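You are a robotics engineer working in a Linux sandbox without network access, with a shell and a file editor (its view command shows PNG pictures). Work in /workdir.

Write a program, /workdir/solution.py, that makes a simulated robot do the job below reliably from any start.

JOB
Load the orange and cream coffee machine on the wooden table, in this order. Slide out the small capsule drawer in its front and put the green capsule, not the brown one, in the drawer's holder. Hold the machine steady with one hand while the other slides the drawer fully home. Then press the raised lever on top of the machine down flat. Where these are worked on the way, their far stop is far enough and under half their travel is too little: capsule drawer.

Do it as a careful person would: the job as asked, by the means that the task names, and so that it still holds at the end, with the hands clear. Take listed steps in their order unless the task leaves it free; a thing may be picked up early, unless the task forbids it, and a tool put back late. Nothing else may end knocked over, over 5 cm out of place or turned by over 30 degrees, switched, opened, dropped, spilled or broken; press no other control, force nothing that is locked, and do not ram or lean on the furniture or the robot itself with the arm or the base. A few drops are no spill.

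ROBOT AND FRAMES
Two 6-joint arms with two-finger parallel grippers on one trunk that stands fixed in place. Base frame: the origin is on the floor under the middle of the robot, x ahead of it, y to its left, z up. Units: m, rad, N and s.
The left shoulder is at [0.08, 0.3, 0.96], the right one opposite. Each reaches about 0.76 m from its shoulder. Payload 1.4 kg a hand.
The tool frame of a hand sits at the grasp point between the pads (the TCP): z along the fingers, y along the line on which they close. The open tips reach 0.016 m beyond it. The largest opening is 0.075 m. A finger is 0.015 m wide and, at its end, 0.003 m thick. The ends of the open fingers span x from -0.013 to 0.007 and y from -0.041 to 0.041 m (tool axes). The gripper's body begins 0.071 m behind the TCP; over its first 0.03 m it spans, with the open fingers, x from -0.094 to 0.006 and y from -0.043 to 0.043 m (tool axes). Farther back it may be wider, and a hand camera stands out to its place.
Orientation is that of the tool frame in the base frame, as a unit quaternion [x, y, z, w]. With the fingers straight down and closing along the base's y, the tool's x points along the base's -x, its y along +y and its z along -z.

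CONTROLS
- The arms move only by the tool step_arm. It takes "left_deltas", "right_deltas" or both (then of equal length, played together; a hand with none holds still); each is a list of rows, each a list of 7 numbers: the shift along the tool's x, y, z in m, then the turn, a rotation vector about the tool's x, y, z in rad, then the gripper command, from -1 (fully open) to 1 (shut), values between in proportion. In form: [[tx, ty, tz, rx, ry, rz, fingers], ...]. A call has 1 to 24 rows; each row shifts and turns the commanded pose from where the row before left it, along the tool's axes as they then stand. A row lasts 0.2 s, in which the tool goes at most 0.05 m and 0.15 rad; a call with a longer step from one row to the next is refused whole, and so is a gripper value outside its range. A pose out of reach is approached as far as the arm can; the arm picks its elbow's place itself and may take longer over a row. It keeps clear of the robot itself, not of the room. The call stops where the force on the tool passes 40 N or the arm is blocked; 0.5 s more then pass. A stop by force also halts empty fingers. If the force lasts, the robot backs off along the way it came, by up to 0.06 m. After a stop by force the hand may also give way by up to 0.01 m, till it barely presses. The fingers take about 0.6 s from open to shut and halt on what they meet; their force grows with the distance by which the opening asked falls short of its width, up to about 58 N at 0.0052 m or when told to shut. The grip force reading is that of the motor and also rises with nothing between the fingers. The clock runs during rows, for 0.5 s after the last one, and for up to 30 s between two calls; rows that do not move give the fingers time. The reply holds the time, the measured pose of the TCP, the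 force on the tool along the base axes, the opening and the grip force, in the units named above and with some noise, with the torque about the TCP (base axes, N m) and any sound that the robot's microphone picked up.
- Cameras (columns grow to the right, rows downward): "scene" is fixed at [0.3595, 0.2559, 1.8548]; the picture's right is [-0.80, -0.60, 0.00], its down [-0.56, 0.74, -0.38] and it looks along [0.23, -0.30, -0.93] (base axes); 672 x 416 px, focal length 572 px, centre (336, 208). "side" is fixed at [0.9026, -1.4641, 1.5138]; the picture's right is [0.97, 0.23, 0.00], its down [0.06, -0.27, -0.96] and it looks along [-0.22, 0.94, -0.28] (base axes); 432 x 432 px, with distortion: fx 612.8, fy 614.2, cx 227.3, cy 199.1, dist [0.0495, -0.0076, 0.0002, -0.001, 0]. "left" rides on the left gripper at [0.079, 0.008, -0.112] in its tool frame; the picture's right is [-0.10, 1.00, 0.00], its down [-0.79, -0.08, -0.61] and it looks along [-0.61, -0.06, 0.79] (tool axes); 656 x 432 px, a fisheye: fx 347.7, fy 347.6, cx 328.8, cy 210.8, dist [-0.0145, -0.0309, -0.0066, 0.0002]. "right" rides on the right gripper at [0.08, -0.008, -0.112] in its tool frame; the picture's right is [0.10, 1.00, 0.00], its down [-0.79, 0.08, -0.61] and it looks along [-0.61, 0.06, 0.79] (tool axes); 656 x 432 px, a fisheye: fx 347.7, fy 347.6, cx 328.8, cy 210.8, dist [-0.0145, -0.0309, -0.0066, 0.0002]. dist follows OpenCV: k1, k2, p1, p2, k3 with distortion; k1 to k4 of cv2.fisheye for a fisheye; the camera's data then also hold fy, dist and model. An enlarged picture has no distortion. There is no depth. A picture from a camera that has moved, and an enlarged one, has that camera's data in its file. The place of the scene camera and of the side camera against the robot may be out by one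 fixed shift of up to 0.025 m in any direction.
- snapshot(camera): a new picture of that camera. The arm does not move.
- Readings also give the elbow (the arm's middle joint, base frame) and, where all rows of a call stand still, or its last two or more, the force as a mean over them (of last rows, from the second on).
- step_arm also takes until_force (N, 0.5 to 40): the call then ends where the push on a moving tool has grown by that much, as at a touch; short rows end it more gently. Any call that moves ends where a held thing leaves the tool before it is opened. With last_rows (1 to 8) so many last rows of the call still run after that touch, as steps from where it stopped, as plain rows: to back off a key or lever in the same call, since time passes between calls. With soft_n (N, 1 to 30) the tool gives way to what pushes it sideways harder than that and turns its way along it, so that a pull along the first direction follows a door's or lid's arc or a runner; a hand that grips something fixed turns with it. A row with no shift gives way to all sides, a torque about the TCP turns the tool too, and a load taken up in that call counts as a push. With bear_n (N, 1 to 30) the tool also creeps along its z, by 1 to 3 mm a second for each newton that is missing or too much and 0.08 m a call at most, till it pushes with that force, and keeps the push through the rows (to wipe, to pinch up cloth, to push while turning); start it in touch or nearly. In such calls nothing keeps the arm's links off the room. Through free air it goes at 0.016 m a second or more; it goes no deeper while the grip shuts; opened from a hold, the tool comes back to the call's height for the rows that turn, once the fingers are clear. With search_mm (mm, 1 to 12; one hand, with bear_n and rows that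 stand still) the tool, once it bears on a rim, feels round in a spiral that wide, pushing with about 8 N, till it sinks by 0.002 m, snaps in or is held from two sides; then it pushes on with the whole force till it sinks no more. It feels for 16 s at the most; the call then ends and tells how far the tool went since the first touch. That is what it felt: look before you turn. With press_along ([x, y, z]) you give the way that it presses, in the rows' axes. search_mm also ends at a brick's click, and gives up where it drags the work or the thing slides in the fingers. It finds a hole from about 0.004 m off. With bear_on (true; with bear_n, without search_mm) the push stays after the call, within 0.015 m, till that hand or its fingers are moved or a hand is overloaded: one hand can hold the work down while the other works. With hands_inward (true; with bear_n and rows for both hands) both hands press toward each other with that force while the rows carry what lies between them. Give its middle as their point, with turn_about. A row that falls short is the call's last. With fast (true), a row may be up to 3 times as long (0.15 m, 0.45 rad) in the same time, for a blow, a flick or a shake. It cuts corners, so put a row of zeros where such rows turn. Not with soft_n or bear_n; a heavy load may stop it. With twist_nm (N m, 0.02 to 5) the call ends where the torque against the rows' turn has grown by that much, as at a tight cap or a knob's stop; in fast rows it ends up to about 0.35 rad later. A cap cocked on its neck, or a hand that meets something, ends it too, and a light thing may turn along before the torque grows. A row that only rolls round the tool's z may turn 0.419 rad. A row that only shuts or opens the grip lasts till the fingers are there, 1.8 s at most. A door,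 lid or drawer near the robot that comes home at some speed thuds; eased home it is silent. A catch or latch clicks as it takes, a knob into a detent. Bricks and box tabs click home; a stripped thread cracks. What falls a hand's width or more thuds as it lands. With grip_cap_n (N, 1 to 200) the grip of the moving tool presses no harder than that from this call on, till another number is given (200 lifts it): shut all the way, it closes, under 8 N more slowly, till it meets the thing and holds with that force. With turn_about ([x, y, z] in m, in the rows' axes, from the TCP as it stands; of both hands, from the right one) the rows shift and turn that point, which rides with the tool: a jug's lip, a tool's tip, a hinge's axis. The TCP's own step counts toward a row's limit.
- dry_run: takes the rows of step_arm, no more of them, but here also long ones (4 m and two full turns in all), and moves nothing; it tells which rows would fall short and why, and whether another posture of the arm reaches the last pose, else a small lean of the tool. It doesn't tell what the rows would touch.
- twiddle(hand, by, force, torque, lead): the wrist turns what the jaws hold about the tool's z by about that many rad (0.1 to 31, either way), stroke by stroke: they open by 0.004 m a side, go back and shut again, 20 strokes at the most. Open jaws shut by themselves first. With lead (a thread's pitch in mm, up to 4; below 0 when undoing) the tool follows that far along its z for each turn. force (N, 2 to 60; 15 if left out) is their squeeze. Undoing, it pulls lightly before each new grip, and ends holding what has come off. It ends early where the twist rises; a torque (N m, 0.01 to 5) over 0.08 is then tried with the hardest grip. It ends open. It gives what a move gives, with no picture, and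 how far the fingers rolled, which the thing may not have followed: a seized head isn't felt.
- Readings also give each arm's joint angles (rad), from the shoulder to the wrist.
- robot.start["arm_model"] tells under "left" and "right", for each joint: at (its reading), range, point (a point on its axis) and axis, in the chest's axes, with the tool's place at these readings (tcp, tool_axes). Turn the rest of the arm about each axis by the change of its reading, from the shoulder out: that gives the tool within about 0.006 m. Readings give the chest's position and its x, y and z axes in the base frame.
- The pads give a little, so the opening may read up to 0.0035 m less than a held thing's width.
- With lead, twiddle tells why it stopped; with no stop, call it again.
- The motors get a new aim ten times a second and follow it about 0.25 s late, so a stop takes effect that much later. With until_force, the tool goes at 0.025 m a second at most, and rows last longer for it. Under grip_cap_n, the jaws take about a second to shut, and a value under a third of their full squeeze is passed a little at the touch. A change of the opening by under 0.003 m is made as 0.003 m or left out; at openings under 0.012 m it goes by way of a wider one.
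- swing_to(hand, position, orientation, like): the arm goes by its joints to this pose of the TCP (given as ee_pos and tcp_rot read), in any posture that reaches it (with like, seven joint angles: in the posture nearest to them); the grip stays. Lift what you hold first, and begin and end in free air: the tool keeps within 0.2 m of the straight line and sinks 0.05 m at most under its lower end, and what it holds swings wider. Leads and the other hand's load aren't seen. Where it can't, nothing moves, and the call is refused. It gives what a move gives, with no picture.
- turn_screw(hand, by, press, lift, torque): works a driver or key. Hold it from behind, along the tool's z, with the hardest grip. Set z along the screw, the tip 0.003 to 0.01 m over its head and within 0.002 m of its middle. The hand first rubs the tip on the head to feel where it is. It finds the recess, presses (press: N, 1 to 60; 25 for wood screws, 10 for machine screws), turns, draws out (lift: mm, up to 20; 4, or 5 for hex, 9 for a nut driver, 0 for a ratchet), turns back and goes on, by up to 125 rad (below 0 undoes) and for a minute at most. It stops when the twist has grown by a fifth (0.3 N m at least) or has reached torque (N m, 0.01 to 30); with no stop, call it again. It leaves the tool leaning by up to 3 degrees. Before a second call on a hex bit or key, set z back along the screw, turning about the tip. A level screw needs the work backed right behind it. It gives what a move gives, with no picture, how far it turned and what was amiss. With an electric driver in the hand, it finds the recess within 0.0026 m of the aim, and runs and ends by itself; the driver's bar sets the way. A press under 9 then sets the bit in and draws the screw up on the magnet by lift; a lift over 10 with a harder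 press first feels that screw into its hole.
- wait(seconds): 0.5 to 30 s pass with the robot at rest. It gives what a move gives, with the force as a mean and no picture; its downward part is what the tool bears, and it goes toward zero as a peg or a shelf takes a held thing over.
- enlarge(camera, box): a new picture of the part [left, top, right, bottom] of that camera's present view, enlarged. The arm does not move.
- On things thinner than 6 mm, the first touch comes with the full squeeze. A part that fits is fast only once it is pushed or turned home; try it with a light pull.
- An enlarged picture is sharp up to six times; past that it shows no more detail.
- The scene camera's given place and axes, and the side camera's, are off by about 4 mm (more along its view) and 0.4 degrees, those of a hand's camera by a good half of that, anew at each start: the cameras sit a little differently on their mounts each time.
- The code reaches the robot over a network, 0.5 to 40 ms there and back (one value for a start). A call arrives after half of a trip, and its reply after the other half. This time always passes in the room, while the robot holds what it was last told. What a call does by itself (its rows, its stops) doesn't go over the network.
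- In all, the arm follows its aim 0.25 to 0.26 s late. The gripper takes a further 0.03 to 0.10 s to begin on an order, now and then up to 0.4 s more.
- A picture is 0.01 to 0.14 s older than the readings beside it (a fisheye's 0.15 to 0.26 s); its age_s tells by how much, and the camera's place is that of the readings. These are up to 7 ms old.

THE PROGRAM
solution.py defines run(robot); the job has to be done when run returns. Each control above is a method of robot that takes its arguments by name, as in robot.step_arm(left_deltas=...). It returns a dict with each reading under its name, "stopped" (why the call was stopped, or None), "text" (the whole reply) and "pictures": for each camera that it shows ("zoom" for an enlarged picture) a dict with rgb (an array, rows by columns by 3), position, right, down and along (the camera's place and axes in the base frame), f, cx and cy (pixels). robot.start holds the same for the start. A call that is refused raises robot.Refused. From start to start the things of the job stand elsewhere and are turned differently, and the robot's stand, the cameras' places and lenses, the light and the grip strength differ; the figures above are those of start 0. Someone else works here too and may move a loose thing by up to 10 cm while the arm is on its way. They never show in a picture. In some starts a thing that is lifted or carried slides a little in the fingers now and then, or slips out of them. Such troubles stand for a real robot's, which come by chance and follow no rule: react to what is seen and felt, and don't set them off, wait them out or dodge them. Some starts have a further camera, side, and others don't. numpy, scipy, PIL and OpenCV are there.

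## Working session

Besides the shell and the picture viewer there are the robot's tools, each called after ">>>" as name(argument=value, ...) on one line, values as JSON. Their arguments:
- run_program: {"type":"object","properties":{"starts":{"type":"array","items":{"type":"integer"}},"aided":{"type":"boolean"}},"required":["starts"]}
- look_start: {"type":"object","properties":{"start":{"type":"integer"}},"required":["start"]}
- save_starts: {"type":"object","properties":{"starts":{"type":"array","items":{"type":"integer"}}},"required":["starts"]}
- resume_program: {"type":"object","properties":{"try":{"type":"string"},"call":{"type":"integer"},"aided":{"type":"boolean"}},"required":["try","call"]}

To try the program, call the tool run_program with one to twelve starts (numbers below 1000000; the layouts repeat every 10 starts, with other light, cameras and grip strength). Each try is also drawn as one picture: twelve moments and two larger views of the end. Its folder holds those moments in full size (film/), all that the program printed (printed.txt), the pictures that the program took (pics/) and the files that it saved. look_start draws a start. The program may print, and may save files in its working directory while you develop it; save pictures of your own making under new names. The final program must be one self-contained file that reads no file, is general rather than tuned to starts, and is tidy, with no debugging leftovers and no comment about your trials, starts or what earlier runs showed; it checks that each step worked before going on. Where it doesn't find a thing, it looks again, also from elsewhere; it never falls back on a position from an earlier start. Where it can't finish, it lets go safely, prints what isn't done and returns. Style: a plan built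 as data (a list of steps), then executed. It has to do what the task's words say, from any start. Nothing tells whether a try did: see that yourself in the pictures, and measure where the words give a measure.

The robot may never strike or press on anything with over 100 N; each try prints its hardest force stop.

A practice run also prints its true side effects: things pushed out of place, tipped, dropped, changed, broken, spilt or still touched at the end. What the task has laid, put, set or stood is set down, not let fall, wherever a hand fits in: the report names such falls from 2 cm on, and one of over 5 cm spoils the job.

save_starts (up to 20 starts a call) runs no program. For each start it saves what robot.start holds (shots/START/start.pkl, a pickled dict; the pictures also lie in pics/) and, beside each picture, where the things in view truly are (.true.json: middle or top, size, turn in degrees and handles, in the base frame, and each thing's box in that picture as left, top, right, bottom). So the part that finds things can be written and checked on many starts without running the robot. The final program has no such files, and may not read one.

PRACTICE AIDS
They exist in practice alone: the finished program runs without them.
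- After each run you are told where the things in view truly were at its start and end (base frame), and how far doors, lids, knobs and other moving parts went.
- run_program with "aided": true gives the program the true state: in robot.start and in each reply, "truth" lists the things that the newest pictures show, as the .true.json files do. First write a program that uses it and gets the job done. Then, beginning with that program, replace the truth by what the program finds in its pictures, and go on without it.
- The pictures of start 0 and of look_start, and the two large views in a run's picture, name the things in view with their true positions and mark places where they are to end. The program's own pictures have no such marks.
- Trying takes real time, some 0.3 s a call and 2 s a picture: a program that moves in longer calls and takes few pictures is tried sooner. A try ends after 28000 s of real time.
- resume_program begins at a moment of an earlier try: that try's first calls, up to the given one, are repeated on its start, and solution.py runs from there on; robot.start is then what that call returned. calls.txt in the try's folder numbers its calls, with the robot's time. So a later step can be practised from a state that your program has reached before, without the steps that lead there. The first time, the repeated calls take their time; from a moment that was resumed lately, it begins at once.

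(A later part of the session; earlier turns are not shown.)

```bash
cd /workdir; python3 -c "
import pickle, json, numpy as np
from PIL import Image
for i in range(20):
    s=pickle.load(open(f'shots/{i}/start.pkl','rb'))
    t=json.load(open(f'shots/{i}/pics/000_scene.true.json'))['things']
    print('=====',i, list(s['pictures']), s['pictures']['scene']['position'], s['pictures']['scene']['along'], s['pictures']['scene']['f'], s['pictures']['scene']['rgb'].shape, s['pictures']['left']['rgb'].shape, s['pictures']['left'].get('model'), s['chest position'], s['left_ee_pos'], s['right_ee_pos'])
    for x in t:
        if any(k in x['name'] for k in ['caps','lever','button']):
            print('   ',{k:v for k,v in x.items() if k not in ('box','moves','tilt')})
    print('    others:',[(x['name'],x.get('centre'),x.get('size')) for x in t if not any(k in x['name'] for k in ['caps','lever','button','crumb'])])
" | cut -c1-600
```

```text
===== 0 ['scene', 'right', 'left', 'side'] [0.3595 0.2559 1.8548] [ 0.2272 -0.3017 -0.9259] 571.5 (416, 672, 3) (432, 656, 3) fisheye [-0.0001, 0.0001, 0.96] [0.3976, 0.3016, 0.8847] [0.3939, -0.2996, 0.8846]
    {'name': 'capsule drawer', 'centre': [0.576, 0.042, 0.924], 'handles': [[0.533, 0.051, 0.929]], 'axis': [-0.98, 0.22, 0.0], 'now': 0.0, 'shut_open': [0.0, 0.072]}
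    {'name': 'coffee capsule', 'centre': [0.506, -0.181, 0.764], 'size': [0.039, 0.039, 0.029], 'yaw': -28.0, 'foot_top_z': [0.75, 0.779]}
    {'name': 'capsule holder', 'top': [0.599, 0.037, 0.924], 'size': [0.043, 0.043], 'yaw': -103.0}
    {'name': 'capsule coffee machine', 'centre': [0.687, 0.017, 0.871], 'size': [0.13, 0.305, 0.243], 'yaw': -103.0, 'foot_top_z': [0.75, 0.993]}
    {'name': 'piercing lever', 'centre': [0.66, 0.023, 1.079], 'handles': [[0.631, 0.029, 1.12]], 'axis': [0.22, 0.98, 0.0], 'pivot': [0.714, 0.01, 1.002], 'now': 54.3, 'shut_open': [0.0, 55.0]}
    {'name': 'coffee capsule', 'centre': [0.5, -0.24, 0.764], 'size': [0.039, 0.039, 0.029], 'yaw': -180.0, 'foot_top_z': [0.75, 0.779]}
    {'name': 'short coffee button', 'centre': [0.606, 0.075, 0.995], 'handles': [[0.606, 0.075, 0.997]], 'axis': [0.0, 0.0, -1.0], 'now': -0.0, 'shut_open': [0.0, 0.002]}
    {'name': 'long coffee button', 'centre': [0.588, -0.001, 0.995], 'handles': [[0.588, -0.001, 0.997]], 'axis': [0.0, 0.0, -1.0], 'now': -0.0, 'shut_open': [0.0, 0.002]}
    others: [('napkin', [0.477, 0.387, 0.751], None), ('mandarin', [0.708, 0.27, 0.779], [0.058, 0.058, 0.048]), ('fruit bowl', [0.75, 0.27, 0.779], [0.23, 0.23, 0.057]), ('mandarin', [0.763, 0.242, 0.778], [0.058, 0.058, 0.048])]
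===== 1 ['scene', 'right', 'left', 'side'] [ 0.3841 -0.0268  1.8964] [ 0.091   0.1264 -0.9878] 539.9 (416, 672, 3) (432, 656, 3) fisheye [-0.0001, 0.0001, 0.9601] [0.3974, 0.2974, 0.8844] [0.3964, -0.3031, 0.8842]
    {'name': 'capsule drawer', 'centre': [0.56, -0.018, 0.924], 'handles': [[0.519, -0.033, 0.929]], 'axis': [-0.94, -0.35, 0.0], 'now': 0.0001, 'shut_open': [0.0, 0.072]}
    {'name': 'coffee capsule', 'centre': [0.419, -0.075, 0.764], 'size': [0.039, 0.039, 0.029], 'yaw': -150.0, 'foot_top_z': [0.75, 0.779]}
    {'name': 'capsule holder', 'top': [0.582, -0.009, 0.924], 'size': [0.043, 0.043], 'yaw': -69.0}
    {'name': 'capsule coffee machine', 'centre': [0.667, 0.023, 0.871], 'size': [0.13, 0.305, 0.243], 'yaw': -69.0, 'foot_top_z': [0.75, 0.993]}
    {'name': 'piercing lever', 'centre': [0.641, 0.013, 1.079], 'handles': [[0.614, 0.003, 1.12]], 'axis': [-0.35, 0.94, 0.0], 'pivot': [0.693, 0.032, 1.002], 'now': 54.3, 'shut_open': [0.0, 55.0]}
    {'name': 'coffee capsule', 'centre': [0.4, -0.24, 0.764], 'size': [0.039, 0.039, 0.029], 'yaw': -180.0, 'foot_top_z': [0.75, 0.779]}
    others: [('napkin', [0.377, 0.387, 0.751], None), ('mandarin', [0.608, 0.27, 0.779], [0.058, 0.058, 0.048]), ('fruit bowl', [0.65, 0.27, 0.779], [0.23, 0.23, 0.057]), ('mandarin', [0.663, 0.242, 0.778], [0.058, 0.058, 0.048]), ('mandarin', [0.672, 0.299, 0.779], [0.058, 0.058, 0.048]), ('baguette', [0.65, 0.48, 0.776], [0.34, 0.062, 0.051])]
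===== 2 ['scene', 'right', 'left', 'side'] [0.2287 0.0508 1.8583] [ 0.2409 -0.0647 -0.9684] 443.1 (416, 672, 3) (432, 656, 3) fisheye [0.0001, 0.0002, 0.9599] [0.3975, 0.2989, 0.8855] [0.3967, -0.3, 0.8846]
    {'name': 'capsule drawer', 'centre': [0.488, 0.03, 0.924], 'handles': [[0.444, 0.03, 0.929]], 'axis': [-1.0, 0.0, 0.0], 'now': 0.0001, 'shut_open': [0.0, 0.072]}
    {'name': 'coffee capsule', 'centre': [0.355, -0.065, 0.764], 'size': [0.039, 0.039, 0.029], 'yaw': -158.0, 'foot_top_z': [0.75, 0.779]}
    {'name': 'capsule holder', 'top': [0.511, 0.03, 0.924], 'size': [0.043, 0.043], 'yaw': -90.0}
    {'name': 'capsule coffee machine', 'centre': [0.602, 0.03, 0.871], 'size': [0.13, 0.305, 0.243], 'yaw': -90.0, 'foot_top_z': [0.75, 0.993]}
    {'name': 'piercing lever', 'centre': [0.575, 0.03, 1.079], 'handles': [[0.545, 0.03, 1.12]], 'axis': [0.0, 1.0, 0.0], 'pivot': [0.63, 0.03, 1.002], 'now': 54.4, 'shut_open': [0.0, 55.0]}
    {'name': 'coffee capsule', 'centre': [0.35, -0.24, 0.764], 'size': [0.039, 0.039, 0.029], 'yaw': -180.0, 'foot_top_z': [0.75, 0.779]}
    {'name': 'short coffee button', 'centre': [0.51, 0.069, 0.995], 'handles': [[0.51, 0.069, 0.997]], 'axis': [0.0, 0.0, -1.0], 'now': -0.0, 'shut_open': [0.0, 0.002]}
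    others: [('napkin', [0.327, 0.387, 0.751], None), ('mandarin', [0.558, 0.27, 0.779], [0.058, 0.058, 0.048]), ('fruit bowl', [0.6, 0.27, 0.779], [0.23, 0.23, 0.057]), ('mandarin', [0.613, 0.242, 0.778], [0.058, 0.058, 0.048]), ('mandarin', [0.622, 0.299, 0.779], [0.058, 0.058, 0.048])]
===== 3 ['scene', 'right', 'left', 'side'] [0.4032 0.2999 1.8786] [ 0.1648 -0.4068 -0.8985] 571.5 (416, 672, 3) (432, 656, 3) fisheye [0.0001, 0.0001, 0.9599] [0.3978, 0.3029, 0.885] [0.3963, -0.3002, 0.8844]
    {'name': 'capsule drawer', 'centre': [0.59, -0.011, 0.924], 'handles': [[0.547, -0.007, 0.929]], 'axis': [-1.0, 0.09, 0.0], 'now': 0.0001, 'shut_open': [0.0, 0.072]}
    {'name': 'coffee capsule', 'centre': [0.447, 0.048, 0.764], 'size': [0.039, 0.039, 0.029], 'yaw': -90.0, 'foot_top_z': [0.75, 0.779]}
    {'name': 'capsule holder', 'top': [0.613, -0.013, 0.924], 'size': [0.043, 0.043], 'yaw': -95.0}
    {'name': 'capsule coffee machine', 'centre': [0.704, -0.021, 0.871], 'size': [0.13, 0.305, 0.243], 'yaw': -95.0, 'foot_top_z': [0.75, 0.993]}
    {'name': 'piercing lever', 'centre': [0.676, -0.019, 1.079], 'handles': [[0.647, -0.016, 1.12]], 'axis': [0.09, 1.0, 0.0], 'pivot': [0.731, -0.024, 1.002], 'now': 54.3, 'shut_open': [0.0, 55.0]}
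    {'name': 'coffee capsule', 'centre': [0.396, -0.028, 0.764], 'size': [0.039, 0.039, 0.029], 'yaw': 135.0, 'foot_top_z': [0.75, 0.779]}
    {'name': 'long coffee button', 'centre': [0.608, -0.052, 0.995], 'handles': [[0.608, -0.052, 0.997]], 'axis': [0.0, 0.0, -1.0], 'now': -0.0, 'shut_open': [0.0, 0.002]}
    {'name': 'short coffee button', 'centre': [0.615, 0.026, 0.995], 'handles': [[0.615, 0.026, 0.997]], 'axis': [0.0, 0.0, -1.0], 'now': -0.0, 'shut_open': [0.0, 0.002]}
    {'name': 'capsule coffee machine plug', 'centre': [0.807, -0.31, 0.771], 'size': [0.036, 0.04, 0.043], 'yaw': 134.0, 'foot_top_z': [0.748, 0.795]}
    others: [('tea towel', [0.572, -0.573, 1.037], None)]
===== 4 ['scene', 'right', 'left', 'side'] [0.2808 0.0162 2.2283] [ 0.1499 -0.0172 -0.9886] 571.5 (416, 672, 3) (432, 656, 3) fisheye [0.0002, -0.0001, 0.96] [0.3963, 0.3004, 0.8854] [0.3977, -0.2976, 0.8844]
    {'name': 'capsule drawer', 'centre': [0.521, -0.111, 0.924], 'handles': [[0.487, -0.138, 0.929]], 'axis': [-0.79, -0.62, 0.0], 'now': 0.0001, 'shut_open': [0.0, 0.072]}
    {'name': 'coffee capsule', 'centre': [0.397, -0.132, 0.764], 'size': [0.039, 0.039, 0.029], 'yaw': -99.0, 'foot_top_z': [0.75, 0.779]}
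    {'name': 'capsule holder', 'top': [0.539, -0.097, 0.924], 'size': [0.043, 0.043], 'yaw': -52.0}
    {'name': 'capsule coffee machine', 'centre': [0.611, -0.041, 0.871], 'size': [0.13, 0.305, 0.243], 'yaw': -52.0, 'foot_top_z': [0.75, 0.993]}
    {'name': 'piercing lever', 'centre': [0.589, -0.058, 1.079], 'handles': [[0.566, -0.076, 1.12]], 'axis': [-0.62, 0.79, 0.0], 'pivot': [0.632, -0.024, 1.002], 'now': 54.3, 'shut_open': [0.0, 55.0]}
    {'name': 'coffee capsule', 'centre': [0.4, -0.24, 0.764], 'size': [0.039, 0.039, 0.029], 'yaw': -180.0, 'foot_top_z': [0.75, 0.779]}
    {'name': 'long coffee button', 'centre': [0.562, -0.128, 0.995], 'handles': [[0.562, -0.128, 0.997]], 'axis': [0.0, 0.0, -1.0], 'now': -0.0, 'shut_open': [0.0, 0.002]}
    {'name': 'short coffee button', 'centre': [0.514, -0.067, 0.995], 'handles': [[0.514, -0.067, 0.997]], 'axis': [0.0, 0.0, -1.0], 'now': -0.0, 'shut_open': [0.0, 0.002]}
    others: [('napkin', [0.377, 0.387, 0.751], None), ('mandarin', [0.608, 0.27, 0.779], [0.058, 0.058, 0.048]), ('fruit bowl', [0.65, 0.27, 0.779], [0.23, 0.23, 0.057]), ('mandarin', [0.663, 0.242, 0.778], [0.058, 0.058, 0.048])]
===== 5 ['scene', 'right', 'left', 'side'] [ 0.431  -0.0383  1.9026] [ 0.0349  0.1617 -0.9862] 571.5 (416, 672, 3) (432, 656, 3) fisheye [0.0001, 0.0002, 0.96] [0.3969, 0.2998, 0.8855] [0.3971, -0.2994, 0.8848]
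    {'name': 'capsule drawer', 'centre': [0.537, 0.102, 0.924], 'handles': [[0.494, 0.096, 0.929]], 'axis': [-0.99, -0.13, 0.0], 'now': 0.0001, 'shut_open': [0.0, 0.072]}
    {'name': 'coffee capsule', 'centre': [0.385, -0.022, 0.764], 'size': [0.039, 0.039, 0.029], 'yaw': -61.0, 'foot_top_z': [0.75, 0.779]}
    {'name': 'capsule holder', 'top': [0.56, 0.105, 0.924], 'size': [0.043, 0.043], 'yaw': -83.0}
    {'name': 'capsule coffee machine', 'centre': [0.65, 0.116, 0.871], 'size': [0.13, 0.305, 0.243], 'yaw': -83.0, 'foot_top_z': [0.75, 0.993]}
    {'name': 'piercing lever', 'centre': [0.623, 0.113, 1.079], 'handles': [[0.594, 0.109, 1.12]], 'axis': [-0.13, 0.99, 0.0], 'pivot': [0.677, 0.12, 1.002], 'now': 54.4, 'shut_open': [0.0, 55.0]}
    {'name': 'coffee capsule', 'centre': [0.4, -0.14, 0.764], 'size': [0.039, 0.039, 0.029], 'yaw': -180.0, 'foot_top_z': [0.75, 0.779]}
    {'name': 'short coffee button', 'centre': [0.553, 0.143, 0.995], 'handles': [[0.553, 0.143, 0.997]], 'axis': [0.0, 0.0, -1.0], 'now': -0.0, 'shut_open': [0.0, 0.002]}
    {'name': 'long coffee button', 'centre': [0.563, 0.066, 0.995], 'handles': [[0.563, 0.066, 0.997]], 'axis': [0.0, 0.0, -1.0], 'now': -0.0, 'shut_open': [0.0, 0.002]}
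    others: [('napkin', [0.377, 0.487, 0.751], None), ('mandarin', [0.608, 0.37, 0.779], [0.058, 0.058, 0.048]), ('fruit bowl', [0.65, 0.37, 0.779], [0.23, 0.23, 0.057]), ('mandarin', [0.663, 0.342, 0.778], [0.058, 0.058, 0.048])]
===== 6 ['scene', 'right', 'left', 'side'] [0.2503 0.0628 1.8623] [ 0.2775 -0.0991 -0.9556] 470.6 (416, 672, 3) (432, 656, 3) fisheye [0.0002, -0.0002, 0.9599] [0.3971, 0.303, 0.8842] [0.3991, -0.3026, 0.8844]
    {'name': 'capsule drawer', 'centre': [0.528, -0.011, 0.924], 'handles': [[0.487, -0.024, 0.929]], 'axis': [-0.95, -0.31, 0.0], 'now': 0.0001, 'shut_open': [0.0, 0.072]}
    {'name': 'coffee capsule', 'centre': [0.459, -0.163, 0.764], 'size': [0.039, 0.039, 0.029], 'yaw': -139.0, 'foot_top_z': [0.75, 0.779]}
    {'name': 'capsule holder', 'top': [0.551, -0.003, 0.924], 'size': [0.043, 0.043], 'yaw': -72.0}
    {'name': 'capsule coffee machine', 'centre': [0.637, 0.025, 0.871], 'size': [0.13, 0.305, 0.243], 'yaw': -72.0, 'foot_top_z': [0.75, 0.993]}
    {'name': 'piercing lever', 'centre': [0.611, 0.016, 1.079], 'handles': [[0.583, 0.007, 1.12]], 'axis': [-0.31, 0.95, 0.0], 'pivot': [0.663, 0.033, 1.002], 'now': 54.3, 'shut_open': [0.0, 55.0]}
    {'name': 'coffee capsule', 'centre': [0.45, -0.24, 0.764], 'size': [0.039, 0.039, 0.029], 'yaw': -180.0, 'foot_top_z': [0.75, 0.779]}
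    {'name': 'short coffee button', 'centre': [0.537, 0.033, 0.995], 'handles': [[0.537, 0.033, 0.997]], 'axis': [0.0, 0.0, -1.0], 'now': -0.0, 'shut_open': [0.0, 0.002]}
    {'name': 'long coffee button', 'centre': [0.561, -0.041, 0.995], 'handles': [[0.561, -0.041, 0.997]], 'axis': [0.0, 0.0, -1.0], 'now': -0.0, 'shut_open': [0.0, 0.002]}
    others: [('napkin', [0.427, 0.387, 0.751], None), ('mandarin', [0.658, 0.27, 0.779], [0.058, 0.058, 0.048]), ('fruit bowl', [0.7, 0.27, 0.779], [0.23, 0.23, 0.057]), ('mandarin', [0.713, 0.242, 0.778], [0.058, 0.058, 0.048])]
===== 7 ['scene', 'right', 'left', 'side'] [0.2711 0.1318 1.8621] [ 0.2139 -0.1436 -0.9662] 481.4 (416, 672, 3) (432, 656, 3) fisheye [-0.0002, 0.0, 0.96] [0.3982, 0.3035, 0.8844] [0.3977, -0.3023, 0.8836]
    {'name': 'capsule drawer', 'centre': [0.506, 0.04, 0.924], 'handles': [[0.465, 0.054, 0.929]], 'axis': [-0.95, 0.32, 0.0], 'now': 0.0, 'shut_open': [0.0, 0.072]}
    {'name': 'coffee capsule', 'centre': [0.381, -0.09, 0.764], 'size': [0.039, 0.039, 0.029], 'yaw': -112.0, 'foot_top_z': [0.75, 0.779]}
    {'name': 'capsule holder', 'top': [0.528, 0.032, 0.924], 'size': [0.043, 0.043], 'yaw': -109.0}
    {'name': 'capsule coffee machine', 'centre': [0.614, 0.003, 0.871], 'size': [0.13, 0.305, 0.243], 'yaw': -109.0, 'foot_top_z': [0.75, 0.993]}
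    {'name': 'piercing lever', 'centre': [0.588, 0.012, 1.079], 'handles': [[0.56, 0.022, 1.12]], 'axis': [0.32, 0.95, 0.0], 'pivot': [0.64, -0.005, 1.002], 'now': 54.3, 'shut_open': [0.0, 55.0]}
    {'name': 'coffee capsule', 'centre': [0.4, -0.24, 0.764], 'size': [0.039, 0.039, 0.029], 'yaw': -180.0, 'foot_top_z': [0.75, 0.779]}
    {'name': 'short coffee button', 'centre': [0.539, 0.07, 0.995], 'handles': [[0.539, 0.07, 0.997]], 'axis': [0.0, 0.0, -1.0], 'now': -0.0, 'shut_open': [0.0, 0.002]}
    others: [('napkin', [0.377, 0.387, 0.751], None), ('mandarin', [0.608, 0.27, 0.779], [0.058, 0.058, 0.048]), ('fruit bowl', [0.65, 0.27, 0.779], [0.23, 0.23, 0.057]), ('mandarin', [0.663, 0.242, 0.778], [0.058, 0.058, 0.048]), ('mandarin', [0.672, 0.299, 0.779], [0.058, 0.058, 0.048])]
===== 8 ['scene', 'right', 'left', 'side'] [0.3397 0.1875 1.8928] [ 0.2176 -0.2436 -0.9451] 519.0 (416, 672, 3) (432, 656, 3) fisheye [-0.0001, 0.0002, 0.96] [0.3994, 0.3013, 0.8847] [0.3981, -0.3025, 0.8842]
    {'name': 'capsule drawer', 'centre': [0.552, -0.026, 0.924], 'handles': [[0.517, -0.001, 0.929]], 'axis': [-0.83, 0.57, 0.0], 'now': 0.0001, 'shut_open': [0.0, 0.072]}
    {'name': 'coffee capsule', 'centre': [0.404, -0.208, 0.764], 'size': [0.039, 0.039, 0.029], 'yaw': 95.0, 'foot_top_z': [0.75, 0.779]}
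    {'name': 'capsule holder', 'top': [0.572, -0.039, 0.924], 'size': [0.043, 0.043], 'yaw': -124.0}
    {'name': 'capsule coffee machine', 'centre': [0.647, -0.09, 0.871], 'size': [0.13, 0.305, 0.243], 'yaw': -124.0, 'foot_top_z': [0.75, 0.993]}
    {'name': 'piercing lever', 'centre': [0.624, -0.075, 1.079], 'handles': [[0.6, -0.058, 1.12]], 'axis': [0.57, 0.83, 0.0], 'pivot': [0.669, -0.106, 1.002], 'now': 54.3, 'shut_open': [0.0, 55.0]}
    {'name': 'coffee capsule', 'centre': [0.4, -0.29, 0.764], 'size': [0.039, 0.039, 0.029], 'yaw': -180.0, 'foot_top_z': [0.75, 0.779]}
    {'name': 'long coffee button', 'centre': [0.548, -0.07, 0.995], 'handles': [[0.548, -0.07, 0.997]], 'axis': [0.0, 0.0, -1.0], 'now': -0.0, 'shut_open': [0.0, 0.002]}
    others: [('napkin', [0.377, 0.337, 0.751], None), ('mandarin', [0.608, 0.22, 0.779], [0.058, 0.058, 0.048]), ('fruit bowl', [0.65, 0.22, 0.779], [0.23, 0.23, 0.057]), ('mandarin', [0.672, 0.249, 0.779], [0.058, 0.058, 0.048]), ('baguette', [0.65, 0.43, 0.776], [0.34, 0.062, 0.051])]
===== 9 ['scene', 'right', 'left', 'side'] [0.3072 0.0641 1.8773] [ 0.1642 -0.0888 -0.9824] 483.8 (416, 672, 3) (432, 656, 3) fisheye [-0.0, -0.0001, 0.9602] [0.3976, 0.3016, 0.8849] [0.3981, -0.3032, 0.8848]
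    {'name': 'capsule drawer', 'centre': [0.517, 0.012, 0.924], 'handles': [[0.475, 0.024, 0.929]], 'axis': [-0.97, 0.26, 0.0], 'now': 0.0001, 'shut_open': [0.0, 0.072]}
    {'name': 'coffee capsule', 'centre': [0.385, -0.064, 0.764], 'size': [0.039, 0.039, 0.029], 'yaw': -62.0, 'foot_top_z': [0.75, 0.779]}
    {'name': 'capsule holder', 'top': [0.54, 0.006, 0.924], 'size': [0.043, 0.043], 'yaw': -105.0}
< truncated lines 91-102 >
...79]}
    {'name': 'short coffee button', 'centre': [0.606, 0.075, 0.995], 'handles': [[0.606, 0.075, 0.997]], 'axis': [0.0, 0.0, -1.0], 'now': -0.0, 'shut_open': [0.0, 0.002]}
    {'name': 'long coffee button', 'centre': [0.588, -0.001, 0.995], 'handles': [[0.588, -0.001, 0.997]], 'axis': [0.0, 0.0, -1.0], 'now': -0.0, 'shut_open': [0.0, 0.002]}
    others: [('napkin', [0.477, 0.387, 0.751], None), ('mandarin', [0.708, 0.27, 0.779], [0.058, 0.058, 0.048]), ('fruit bowl', [0.75, 0.27, 0.779], [0.23, 0.23, 0.057]), ('mandarin', [0.763, 0.242, 0.778], [0.058, 0.058, 0.048])]
===== 11 ['scene', 'right', 'left', 'side'] [ 0.4046 -0.0682  1.8978] [ 0.1014  0.1155 -0.9881] 558.1 (416, 672, 3) (432, 656, 3) fisheye [-0.0, -0.0, 0.9601] [0.3976, 0.3008, 0.8843] [0.3964, -0.3006, 0.884]
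    {'name': 'capsule drawer', 'centre': [0.56, -0.018, 0.924], 'handles': [[0.519, -0.033, 0.929]], 'axis': [-0.94, -0.35, 0.0], 'now': 0.0001, 'shut_open': [0.0, 0.072]}
    {'name': 'coffee capsule', 'centre': [0.419, -0.075, 0.764], 'size': [0.039, 0.039, 0.029], 'yaw': -150.0, 'foot_top_z': [0.75, 0.779]}
    {'name': 'capsule holder', 'top': [0.582, -0.009, 0.924], 'size': [0.043, 0.043], 'yaw': -69.0}
    {'name': 'capsule coffee machine', 'centre': [0.667, 0.023, 0.871], 'size': [0.13, 0.305, 0.243], 'yaw': -69.0, 'foot_top_z': [0.75, 0.993]}
    {'name': 'piercing lever', 'centre': [0.641, 0.013, 1.079], 'handles': [[0.614, 0.003, 1.12]], 'axis': [-0.35, 0.94, 0.0], 'pivot': [0.693, 0.032, 1.002], 'now': 54.3, 'shut_open': [0.0, 55.0]}
    {'name': 'coffee capsule', 'centre': [0.4, -0.24, 0.764], 'size': [0.039, 0.039, 0.029], 'yaw': -180.0, 'foot_top_z': [0.75, 0.779]}
    others: [('napkin', [0.377, 0.387, 0.751], None), ('mandarin', [0.608, 0.27, 0.779], [0.058, 0.058, 0.048]), ('fruit bowl', [0.65, 0.27, 0.779], [0.23, 0.23, 0.057]), ('mandarin', [0.663, 0.242, 0.778], [0.058, 0.058, 0.048]), ('mandarin', [0.672, 0.299, 0.779], [0.058, 0.058, 0.048]), ('baguette', [0.65, 0.48, 0.776], [0.34, 0.062, 0.051])]
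===== 12 ['scene', 'right', 'left', 'side'] [ 0.1551 -0.0643  2.2021] [ 0.2285  0.0584 -0.9718] 571.5 (416, 672, 3) (432, 656, 3) fisheye [0.0002, -0.0001, 0.9599] [0.3973, 0.3016, 0.8854] [0.3966, -0.3001, 0.8847]
    {'name': 'capsule drawer', 'centre': [0.488, 0.03, 0.924], 'handles': [[0.444, 0.03, 0.929]], 'axis': [-1.0, 0.0, 0.0], 'now': 0.0001, 'shut_open': [0.0, 0.072]}
    {'name': 'coffee capsule', 'centre': [0.355, -0.065, 0.764], 'size': [0.039, 0.039, 0.029], 'yaw': -158.0, 'foot_top_z': [0.75, 0.779]}
    {'name': 'capsule holder', 'top': [0.511, 0.03, 0.924], 'size': [0.043, 0.043], 'yaw': -90.0}
    {'name': 'capsule coffee machine', 'centre': [0.602, 0.03, 0.871], 'size': [0.13, 0.305, 0.243], 'yaw': -90.0, 'foot_top_z': [0.75, 0.993]}
    {'name': 'piercing lever', 'centre': [0.575, 0.03, 1.079], 'handles': [[0.545, 0.03, 1.12]], 'axis': [0.0, 1.0, 0.0], 'pivot': [0.63, 0.03, 1.002], 'now': 54.4, 'shut_open': [0.0, 55.0]}
    {'name': 'coffee capsule', 'centre': [0.35, -0.24, 0.764], 'size': [0.039, 0.039, 0.029], 'yaw': -180.0, 'foot_top_z': [0.75, 0.779]}
    {'name': 'short coffee button', 'centre': [0.51, 0.069, 0.995], 'handles': [[0.51, 0.069, 0.997]], 'axis': [0.0, 0.0, -1.0], 'now': -0.0, 'shut_open': [0.0, 0.002]}
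    others: [('napkin', [0.327, 0.387, 0.751], None), ('mandarin', [0.558, 0.27, 0.779], [0.058, 0.058, 0.048]), ('fruit bowl', [0.6, 0.27, 0.779], [0.23, 0.23, 0.057]), ('mandarin', [0.613, 0.242, 0.778], [0.058, 0.058, 0.048]), ('mandarin', [0.622, 0.299, 0.779], [0.058, 0.058, 0.048])]
===== 13 ['scene', 'right', 'left', 'side'] [5.720e-01 7.000e-04 1.942e+00] [-0.0213 -0.0162 -0.9996] 571.5 (416, 672, 3) (432, 656, 3) fisheye [0.0001, 0.0001, 0.9601] [0.3979, 0.3006, 0.8849] [0.3966, -0.298, 0.8841]
    {'name': 'capsule drawer', 'centre': [0.59, -0.011, 0.924], 'handles': [[0.547, -0.007, 0.929]], 'axis': [-1.0, 0.09, 0.0], 'now': 0.0001, 'shut_open': [0.0, 0.072]}
    {'name': 'coffee capsule', 'centre': [0.447, 0.048, 0.764], 'size': [0.039, 0.039, 0.029], 'yaw': -90.0, 'foot_top_z': [0.75, 0.779]}
    {'name': 'capsule holder', 'top': [0.613, -0.013, 0.924], 'size': [0.043, 0.043], 'yaw': -95.0}
    {'name': 'capsule coffee machine', 'centre': [0.704, -0.021, 0.871], 'size': [0.13, 0.305, 0.243], 'yaw': -95.0, 'foot_top_z': [0.75, 0.993]}
    {'name': 'piercing lever', 'centre': [0.676, -0.019, 1.079], 'handles': [[0.647, -0.016, 1.12]], 'axis': [0.09, 1.0, 0.0], 'pivot': [0.731, -0.024, 1.002], 'now': 54.3, 'shut_open': [0.0, 55.0]}
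    {'name': 'coffee capsule', 'centre': [0.396, -0.028, 0.764], 'size': [0.039, 0.039, 0.029], 'yaw': 135.0, 'foot_top_z': [0.75, 0.779]}
    {'name': 'long coffee button', 'centre': [0.608, -0.052, 0.995], 'handles': [[0.608, -0.052, 0.997]], 'axis': [0.0, 0.0, -1.0], 'now': -0.0, 'shut_open': [0.0, 0.002]}
    {'name': 'short coffee button', 'centre': [0.615, 0.026, 0.995], 'handles': [[0.615, 0.026, 0.997]], 'axis': [0.0, 0.0, -1.0], 'now': -0.0, 'shut_open': [0.0, 0.002]}
    {'name': 'capsule coffee machine plug', 'centre': [0.807, -0.31, 0.771], 'size': [0.036, 0.04, 0.043], 'yaw': 134.0, 'foot_top_z': [0.748, 0.795]}
    others: [('tea towel', [0.572, -0.573, 1.037], None)]
===== 14 ['scene', 'right', 'left', 'side'] [0.3662 0.0134 1.8886] [ 0.1413 -0.0699 -0.9875] 571.5 (416, 672, 3) (432, 656, 3) fisheye [0.0001, 0.0001, 0.96] [0.3966, 0.3012, 0.8851] [0.3976, -0.3, 0.8843]
    {'name': 'capsule drawer', 'centre': [0.521, -0.111, 0.924], 'handles': [[0.487, -0.138, 0.929]], 'axis': [-0.79, -0.62, 0.0], 'now': 0.0001, 'shut_open': [0.0, 0.072]}
    {'name': 'coffee capsule', 'centre': [0.397, -0.132, 0.764], 'size': [0.039, 0.039, 0.029], 'yaw': -99.0, 'foot_top_z': [0.75, 0.779]}
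    {'name': 'capsule holder', 'top': [0.539, -0.097, 0.924], 'size': [0.043, 0.043], 'yaw': -52.0}
    {'name': 'capsule coffee machine', 'centre': [0.611, -0.041, 0.871], 'size': [0.13, 0.305, 0.243], 'yaw': -52.0, 'foot_top_z': [0.75, 0.993]}
    {'name': 'piercing lever', 'centre': [0.589, -0.058, 1.079], 'handles': [[0.566, -0.076, 1.12]], 'axis': [-0.62, 0.79, 0.0], 'pivot': [0.632, -0.024, 1.002], 'now': 54.3, 'shut_open': [0.0, 55.0]}
    {'name': 'coffee capsule', 'centre': [0.4, -0.24, 0.764], 'size': [0.039, 0.039, 0.029], 'yaw': -180.0, 'foot_top_z': [0.75, 0.779]}
    {'name': 'long coffee button', 'centre': [0.562, -0.128, 0.995], 'handles': [[0.562, -0.128, 0.997]], 'axis': [0.0, 0.0, -1.0], 'now': -0.0, 'shut_open': [0.0, 0.002]}
    {'name': 'short coffee button', 'centre': [0.514, -0.067, 0.995], 'handles': [[0.514, -0.067, 0.997]], 'axis': [0.0, 0.0, -1.0], 'now': -0.0, 'shut_open': [0.0, 0.002]}
    others: [('napkin', [0.377, 0.387, 0.751], None), ('mandarin', [0.608, 0.27, 0.779], [0.058, 0.058, 0.048]), ('fruit bowl', [0.65, 0.27, 0.779], [0.23, 0.23, 0.057]), ('mandarin', [0.663, 0.242, 0.778], [0.058, 0.058, 0.048])]
===== 15 ['scene', 'right', 'left', 'side'] [ 0.2896 -0.0358  2.2371] [ 0.1471  0.1279 -0.9808] 571.5 (416, 672, 3) (432, 656, 3) fisheye [0.0001, 0.0001, 0.96] [0.3975, 0.2994, 0.8854] [0.3971, -0.2993, 0.8849]
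    {'name': 'capsule drawer', 'centre': [0.537, 0.102, 0.924], 'handles': [[0.494, 0.096, 0.929]], 'axis': [-0.99, -0.13, 0.0], 'now': 0.0001, 'shut_open': [0.0, 0.072]}
    {'name': 'coffee capsule', 'centre': [0.385, -0.022, 0.764], 'size': [0.039, 0.039, 0.029], 'yaw': -61.0, 'foot_top_z': [0.75, 0.779]}
    {'name': 'capsule holder', 'top': [0.56, 0.105, 0.924], 'size': [0.043, 0.043], 'yaw': -83.0}
    {'name': 'capsule coffee machine', 'centre': [0.65, 0.116, 0.871], 'size': [0.13, 0.305, 0.243], 'yaw': -83.0, 'foot_top_z': [0.75, 0.993]}
    {'name': 'piercing lever', 'centre': [0.623, 0.113, 1.079], 'handles': [[0.594, 0.109, 1.12]], 'axis': [-0.13, 0.99, 0.0], 'pivot': [0.677, 0.12, 1.002], 'now': 54.4, 'shut_open': [0.0, 55.0]}
    {'name': 'coffee capsule', 'centre': [0.4, -0.14, 0.764], 'size': [0.039, 0.039, 0.029], 'yaw': -180.0, 'foot_top_z': [0.75, 0.779]}
    {'name': 'short coffee button', 'centre': [0.553, 0.143, 0.995], 'handles': [[0.553, 0.143, 0.997]], 'axis': [0.0, 0.0, -1.0], 'now': -0.0, 'shut_open': [0.0, 0.002]}
    {'name': 'long coffee button', 'centre': [0.563, 0.066, 0.995], 'handles': [[0.563, 0.066, 0.997]], 'axis': [0.0, 0.0, -1.0], 'now': -0.0, 'shut_open': [0.0, 0.002]}
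    others: [('napkin', [0.377, 0.487, 0.751], None), ('mandarin', [0.608, 0.37, 0.779], [0.058, 0.058, 0.048]), ('fruit bowl', [0.65, 0.37, 0.779], [0.23, 0.23, 0.057]), ('mandarin', [0.663, 0.342, 0.778], [0.058, 0.058, 0.048])]
===== 16 ['scene', 'right', 'left', 'side'] [ 0.221  -0.012   2.2151] [ 0.2023  0.0131 -0.9792] 571.5 (416, 672, 3) (432, 656, 3) fisheye [-0.0, 0.0, 0.96] [0.3974, 0.299, 0.8847] [0.3992, -0.2984, 0.8844]
    {'name': 'capsule drawer', 'centre': [0.528, -0.011, 0.924], 'handles': [[0.487, -0.024, 0.929]], 'axis': [-0.95, -0.31, 0.0], 'now': 0.0001, 'shut_open': [0.0, 0.072]}
    {'name': 'coffee capsule', 'centre': [0.459, -0.163, 0.764], 'size': [0.039, 0.039, 0.029], 'yaw': -139.0, 'foot_top_z': [0.75, 0.779]}
    {'name': 'capsule holder', 'top': [0.551, -0.003, 0.924], 'size': [0.043, 0.043], 'yaw': -72.0}
    {'name': 'capsule coffee machine', 'centre': [0.637, 0.025, 0.871], 'size': [0.13, 0.305, 0.243], 'yaw': -72.0, 'foot_top_z': [0.75, 0.993]}
    {'name': 'piercing lever', 'centre': [0.611, 0.016, 1.079], 'handles': [[0.583, 0.007, 1.12]], 'axis': [-0.31, 0.95, 0.0], 'pivot': [0.663, 0.033, 1.002], 'now': 54.3, 'shut_open': [0.0, 55.0]}
    {'name': 'coffee capsule', 'centre': [0.45, -0.24, 0.764], 'size': [0.039, 0.039, 0.029], 'yaw': -180.0, 'foot_top_z': [0.75, 0.779]}
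    {'name': 'short coffee button', 'centre': [0.537, 0.033, 0.995], 'handles': [[0.537, 0.033, 0.997]], 'axis': [0.0, 0.0, -1.0], 'now': -0.0, 'shut_open': [0.0, 0.002]}
    {'name': 'long coffee button', 'centre': [0.561, -0.041, 0.995], 'handles': [[0.561, -0.041, 0.997]], 'axis': [0.0, 0.0, -1.0], 'now': -0.0, 'shut_open': [0.0, 0.002]}
    others: [('napkin', [0.427, 0.387, 0.751], None), ('mandarin', [0.658, 0.27, 0.779], [0.058, 0.058, 0.048]), ('fruit bowl', [0.7, 0.27, 0.779], [0.23, 0.23, 0.057]), ('mandarin', [0.713, 0.242, 0.778], [0.058, 0.058, 0.048])]
===== 17 ['scene', 'right', 'left', 'side'] [0.3015 0.1563 1.8646] [ 0.1958 -0.1537 -0.9685] 497.0 (416, 672, 3) (432, 656, 3) fisheye [0.0001, -0.0001, 0.9601] [0.3985, 0.3027, 0.8851] [0.3973, -0.3019, 0.883]
    {'name': 'capsule drawer', 'centre': [0.506, 0.04, 0.924], 'handles': [[0.465, 0.054, 0.929]], 'axis': [-0.95, 0.32, 0.0], 'now': 0.0, 'shut_open': [0.0, 0.072]}
    {'name': 'coffee capsule', 'centre': [0.381, -0.09, 0.764], 'size': [0.039, 0.039, 0.029], 'yaw': -112.0, 'foot_top_z': [0.75, 0.779]}
    {'name': 'capsule holder', 'top': [0.528, 0.032, 0.924], 'size': [0.043, 0.043], 'yaw': -109.0}
    {'name': 'capsule coffee machine', 'centre': [0.614, 0.003, 0.871], 'size': [0.13, 0.305, 0.243], 'yaw': -109.0, 'foot_top_z': [0.75, 0.993]}
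    {'name': 'piercing lever', 'centre': [0.588, 0.012, 1.079], 'handles': [[0.56, 0.022, 1.12]], 'axis': [0.32, 0.95, 0.0], 'pivot': [0.64, -0.005, 1.002], 'now': 54.3, 'shut_open': [0.0, 55.0]}
    {'name': 'coffee capsule', 'centre': [0.4, -0.24, 0.764], 'size': [0.039, 0.039, 0.029], 'yaw': -180.0, 'foot_top_z': [0.75, 0.779]}
    {'name': 'short coffee button', 'centre': [0.539, 0.07, 0.995], 'handles': [[0.539, 0.07, 0.997]], 'axis': [0.0, 0.0, -1.0], 'now': -0.0, 'shut_open': [0.0, 0.002]}
    others: [('napkin', [0.377, 0.387, 0.751], None), ('mandarin', [0.608, 0.27, 0.779], [0.058, 0.058, 0.048]), ('fruit bowl', [0.65, 0.27, 0.779], [0.23, 0.23, 0.057]), ('mandarin', [0.663, 0.242, 0.778], [0.058, 0.058, 0.048]), ('mandarin', [0.672, 0.299, 0.779], [0.058, 0.058, 0.048])]
===== 18 ['scene', 'right', 'left', 'side'] [0.2294 0.2739 2.2167] [ 0.2358 -0.2431 -0.9409] 571.5 (416, 672, 3) (432, 656, 3) fisheye [0.0, 0.0, 0.9599] [0.3995, 0.2992, 0.8845] [0.3981, -0.2976, 0.8842]
    {'name': 'capsule drawer', 'centre': [0.552, -0.026, 0.924], 'handles': [[0.517, -0.001, 0.929]], 'axis': [-0.83, 0.57, 0.0], 'now': 0.0001, 'shut_open': [0.0, 0.072]}
    {'name': 'coffee capsule', 'centre': [0.404, -0.208, 0.764], 'size': [0.039, 0.039, 0.029], 'yaw': 95.0, 'foot_top_z': [0.75, 0.779]}
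    {'name': 'capsule holder', 'top': [0.572, -0.039, 0.924], 'size': [0.043, 0.043], 'yaw': -124.0}
    {'name': 'capsule coffee machine', 'centre': [0.647, -0.09, 0.871], 'size': [0.13, 0.305, 0.243], 'yaw': -124.0, 'foot_top_z': [0.75, 0.993]}
    {'name': 'piercing lever', 'centre': [0.624, -0.075, 1.079], 'handles': [[0.6, -0.058, 1.12]], 'axis': [0.57, 0.83, 0.0], 'pivot': [0.669, -0.106, 1.002], 'now': 54.3, 'shut_open': [0.0, 55.0]}
    {'name': 'coffee capsule', 'centre': [0.4, -0.29, 0.764], 'size': [0.039, 0.039, 0.029], 'yaw': -180.0, 'foot_top_z': [0.75, 0.779]}
    {'name': 'long coffee button', 'centre': [0.548, -0.07, 0.995], 'handles': [[0.548, -0.07, 0.997]], 'axis': [0.0, 0.0, -1.0], 'now': -0.0, 'shut_open': [0.0, 0.002]}
    others: [('napkin', [0.377, 0.337, 0.751], None), ('mandarin', [0.608, 0.22, 0.779], [0.058, 0.058, 0.048]), ('fruit bowl', [0.65, 0.22, 0.779], [0.23, 0.23, 0.057]), ('mandarin', [0.672, 0.249, 0.779], [0.058, 0.058, 0.048]), ('baguette', [0.65, 0.43, 0.776], [0.34, 0.062, 0.051])]
===== 19 ['scene', 'right', 'left', 'side'] [0.2686 0.3    2.1881] [ 0.1889 -0.2542 -0.9485] 571.5 (416, 672, 3) (432, 656, 3) fisheye [-0.0, 0.0, 0.9598] [0.3974, 0.3012, 0.8853] [0.3983, -0.3034, 0.8846]
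    {'name': 'capsule drawer', 'centre': [0.517, 0.012, 0.924], 'handles': [[0.475, 0.024, 0.929]], 'axis': [-0.97, 0.26, 0.0], 'now': 0.0001, 'shut_open': [0.0, 0.072]}
    {'name': 'coffee capsule', 'centre': [0.385, -0.064, 0.764], 'size': [0.039, 0.039, 0.029], 'yaw': -62.0, 'foot_top_z': [0.75, 0.779]}
    {'name': 'capsule holder', 'top': [0.54, 0.006, 0.924], 'size': [0.043, 0.043], 'yaw': -105.0}
    {'name': 'capsule coffee machine', 'centre': [0.627, -0.018, 0.871], 'size': [0.13, 0.305, 0.243], 'yaw': -105.0, 'foot_top_z': [0.75, 0.993]}
    {'name': 'piercing lever', 'centre': [0.6, -0.01, 1.079], 'handles': [[0.572, -0.003, 1.12]], 'axis': [0.26, 0.97, 0.0], 'pivot': [0.654, -0.025, 1.002], 'now': 54.3, 'shut_open': [0.0, 55.0]}
    {'name': 'coffee capsule', 'centre': [0.4, -0.24, 0.764], 'size': [0.039, 0.039, 0.029], 'yaw': -180.0, 'foot_top_z': [0.75, 0.779]}
    {'name': 'short coffee button', 'centre': [0.548, 0.044, 0.995], 'handles': [[0.548, 0.044, 0.997]], 'axis': [0.0, 0.0, -1.0], 'now': -0.0, 'shut_open': [0.0, 0.002]}
    others: [('napkin', [0.377, 0.387, 0.751], None), ('mandarin', [0.608, 0.27, 0.779], [0.058, 0.058, 0.048]), ('fruit bowl', [0.65, 0.27, 0.779], [0.23, 0.23, 0.057]), ('mandarin', [0.663, 0.242, 0.778], [0.058, 0.058, 0.048]), ('mandarin', [0.672, 0.299, 0.779], [0.058, 0.058, 0.048])]
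```

```bash
cd /workdir; mkdir -p view; python3 -c "
from PIL import Image
for g in range(0,20,6):
    ims=[Image.open(f'shots/{i}/pics/000_scene.png') for i in range(g,min(g+6,20))]
    W=max(i.width for i in ims);H=max(i.height for i in ims)
    m=Image.new('RGB',(W*2,H*3))
    for k,im in enumerate(ims): m.paste(im,((k%2)*W,(k//2)*H))
    m.save(f'view/scenes{g}.png')
"
```

```text
(no output)
```

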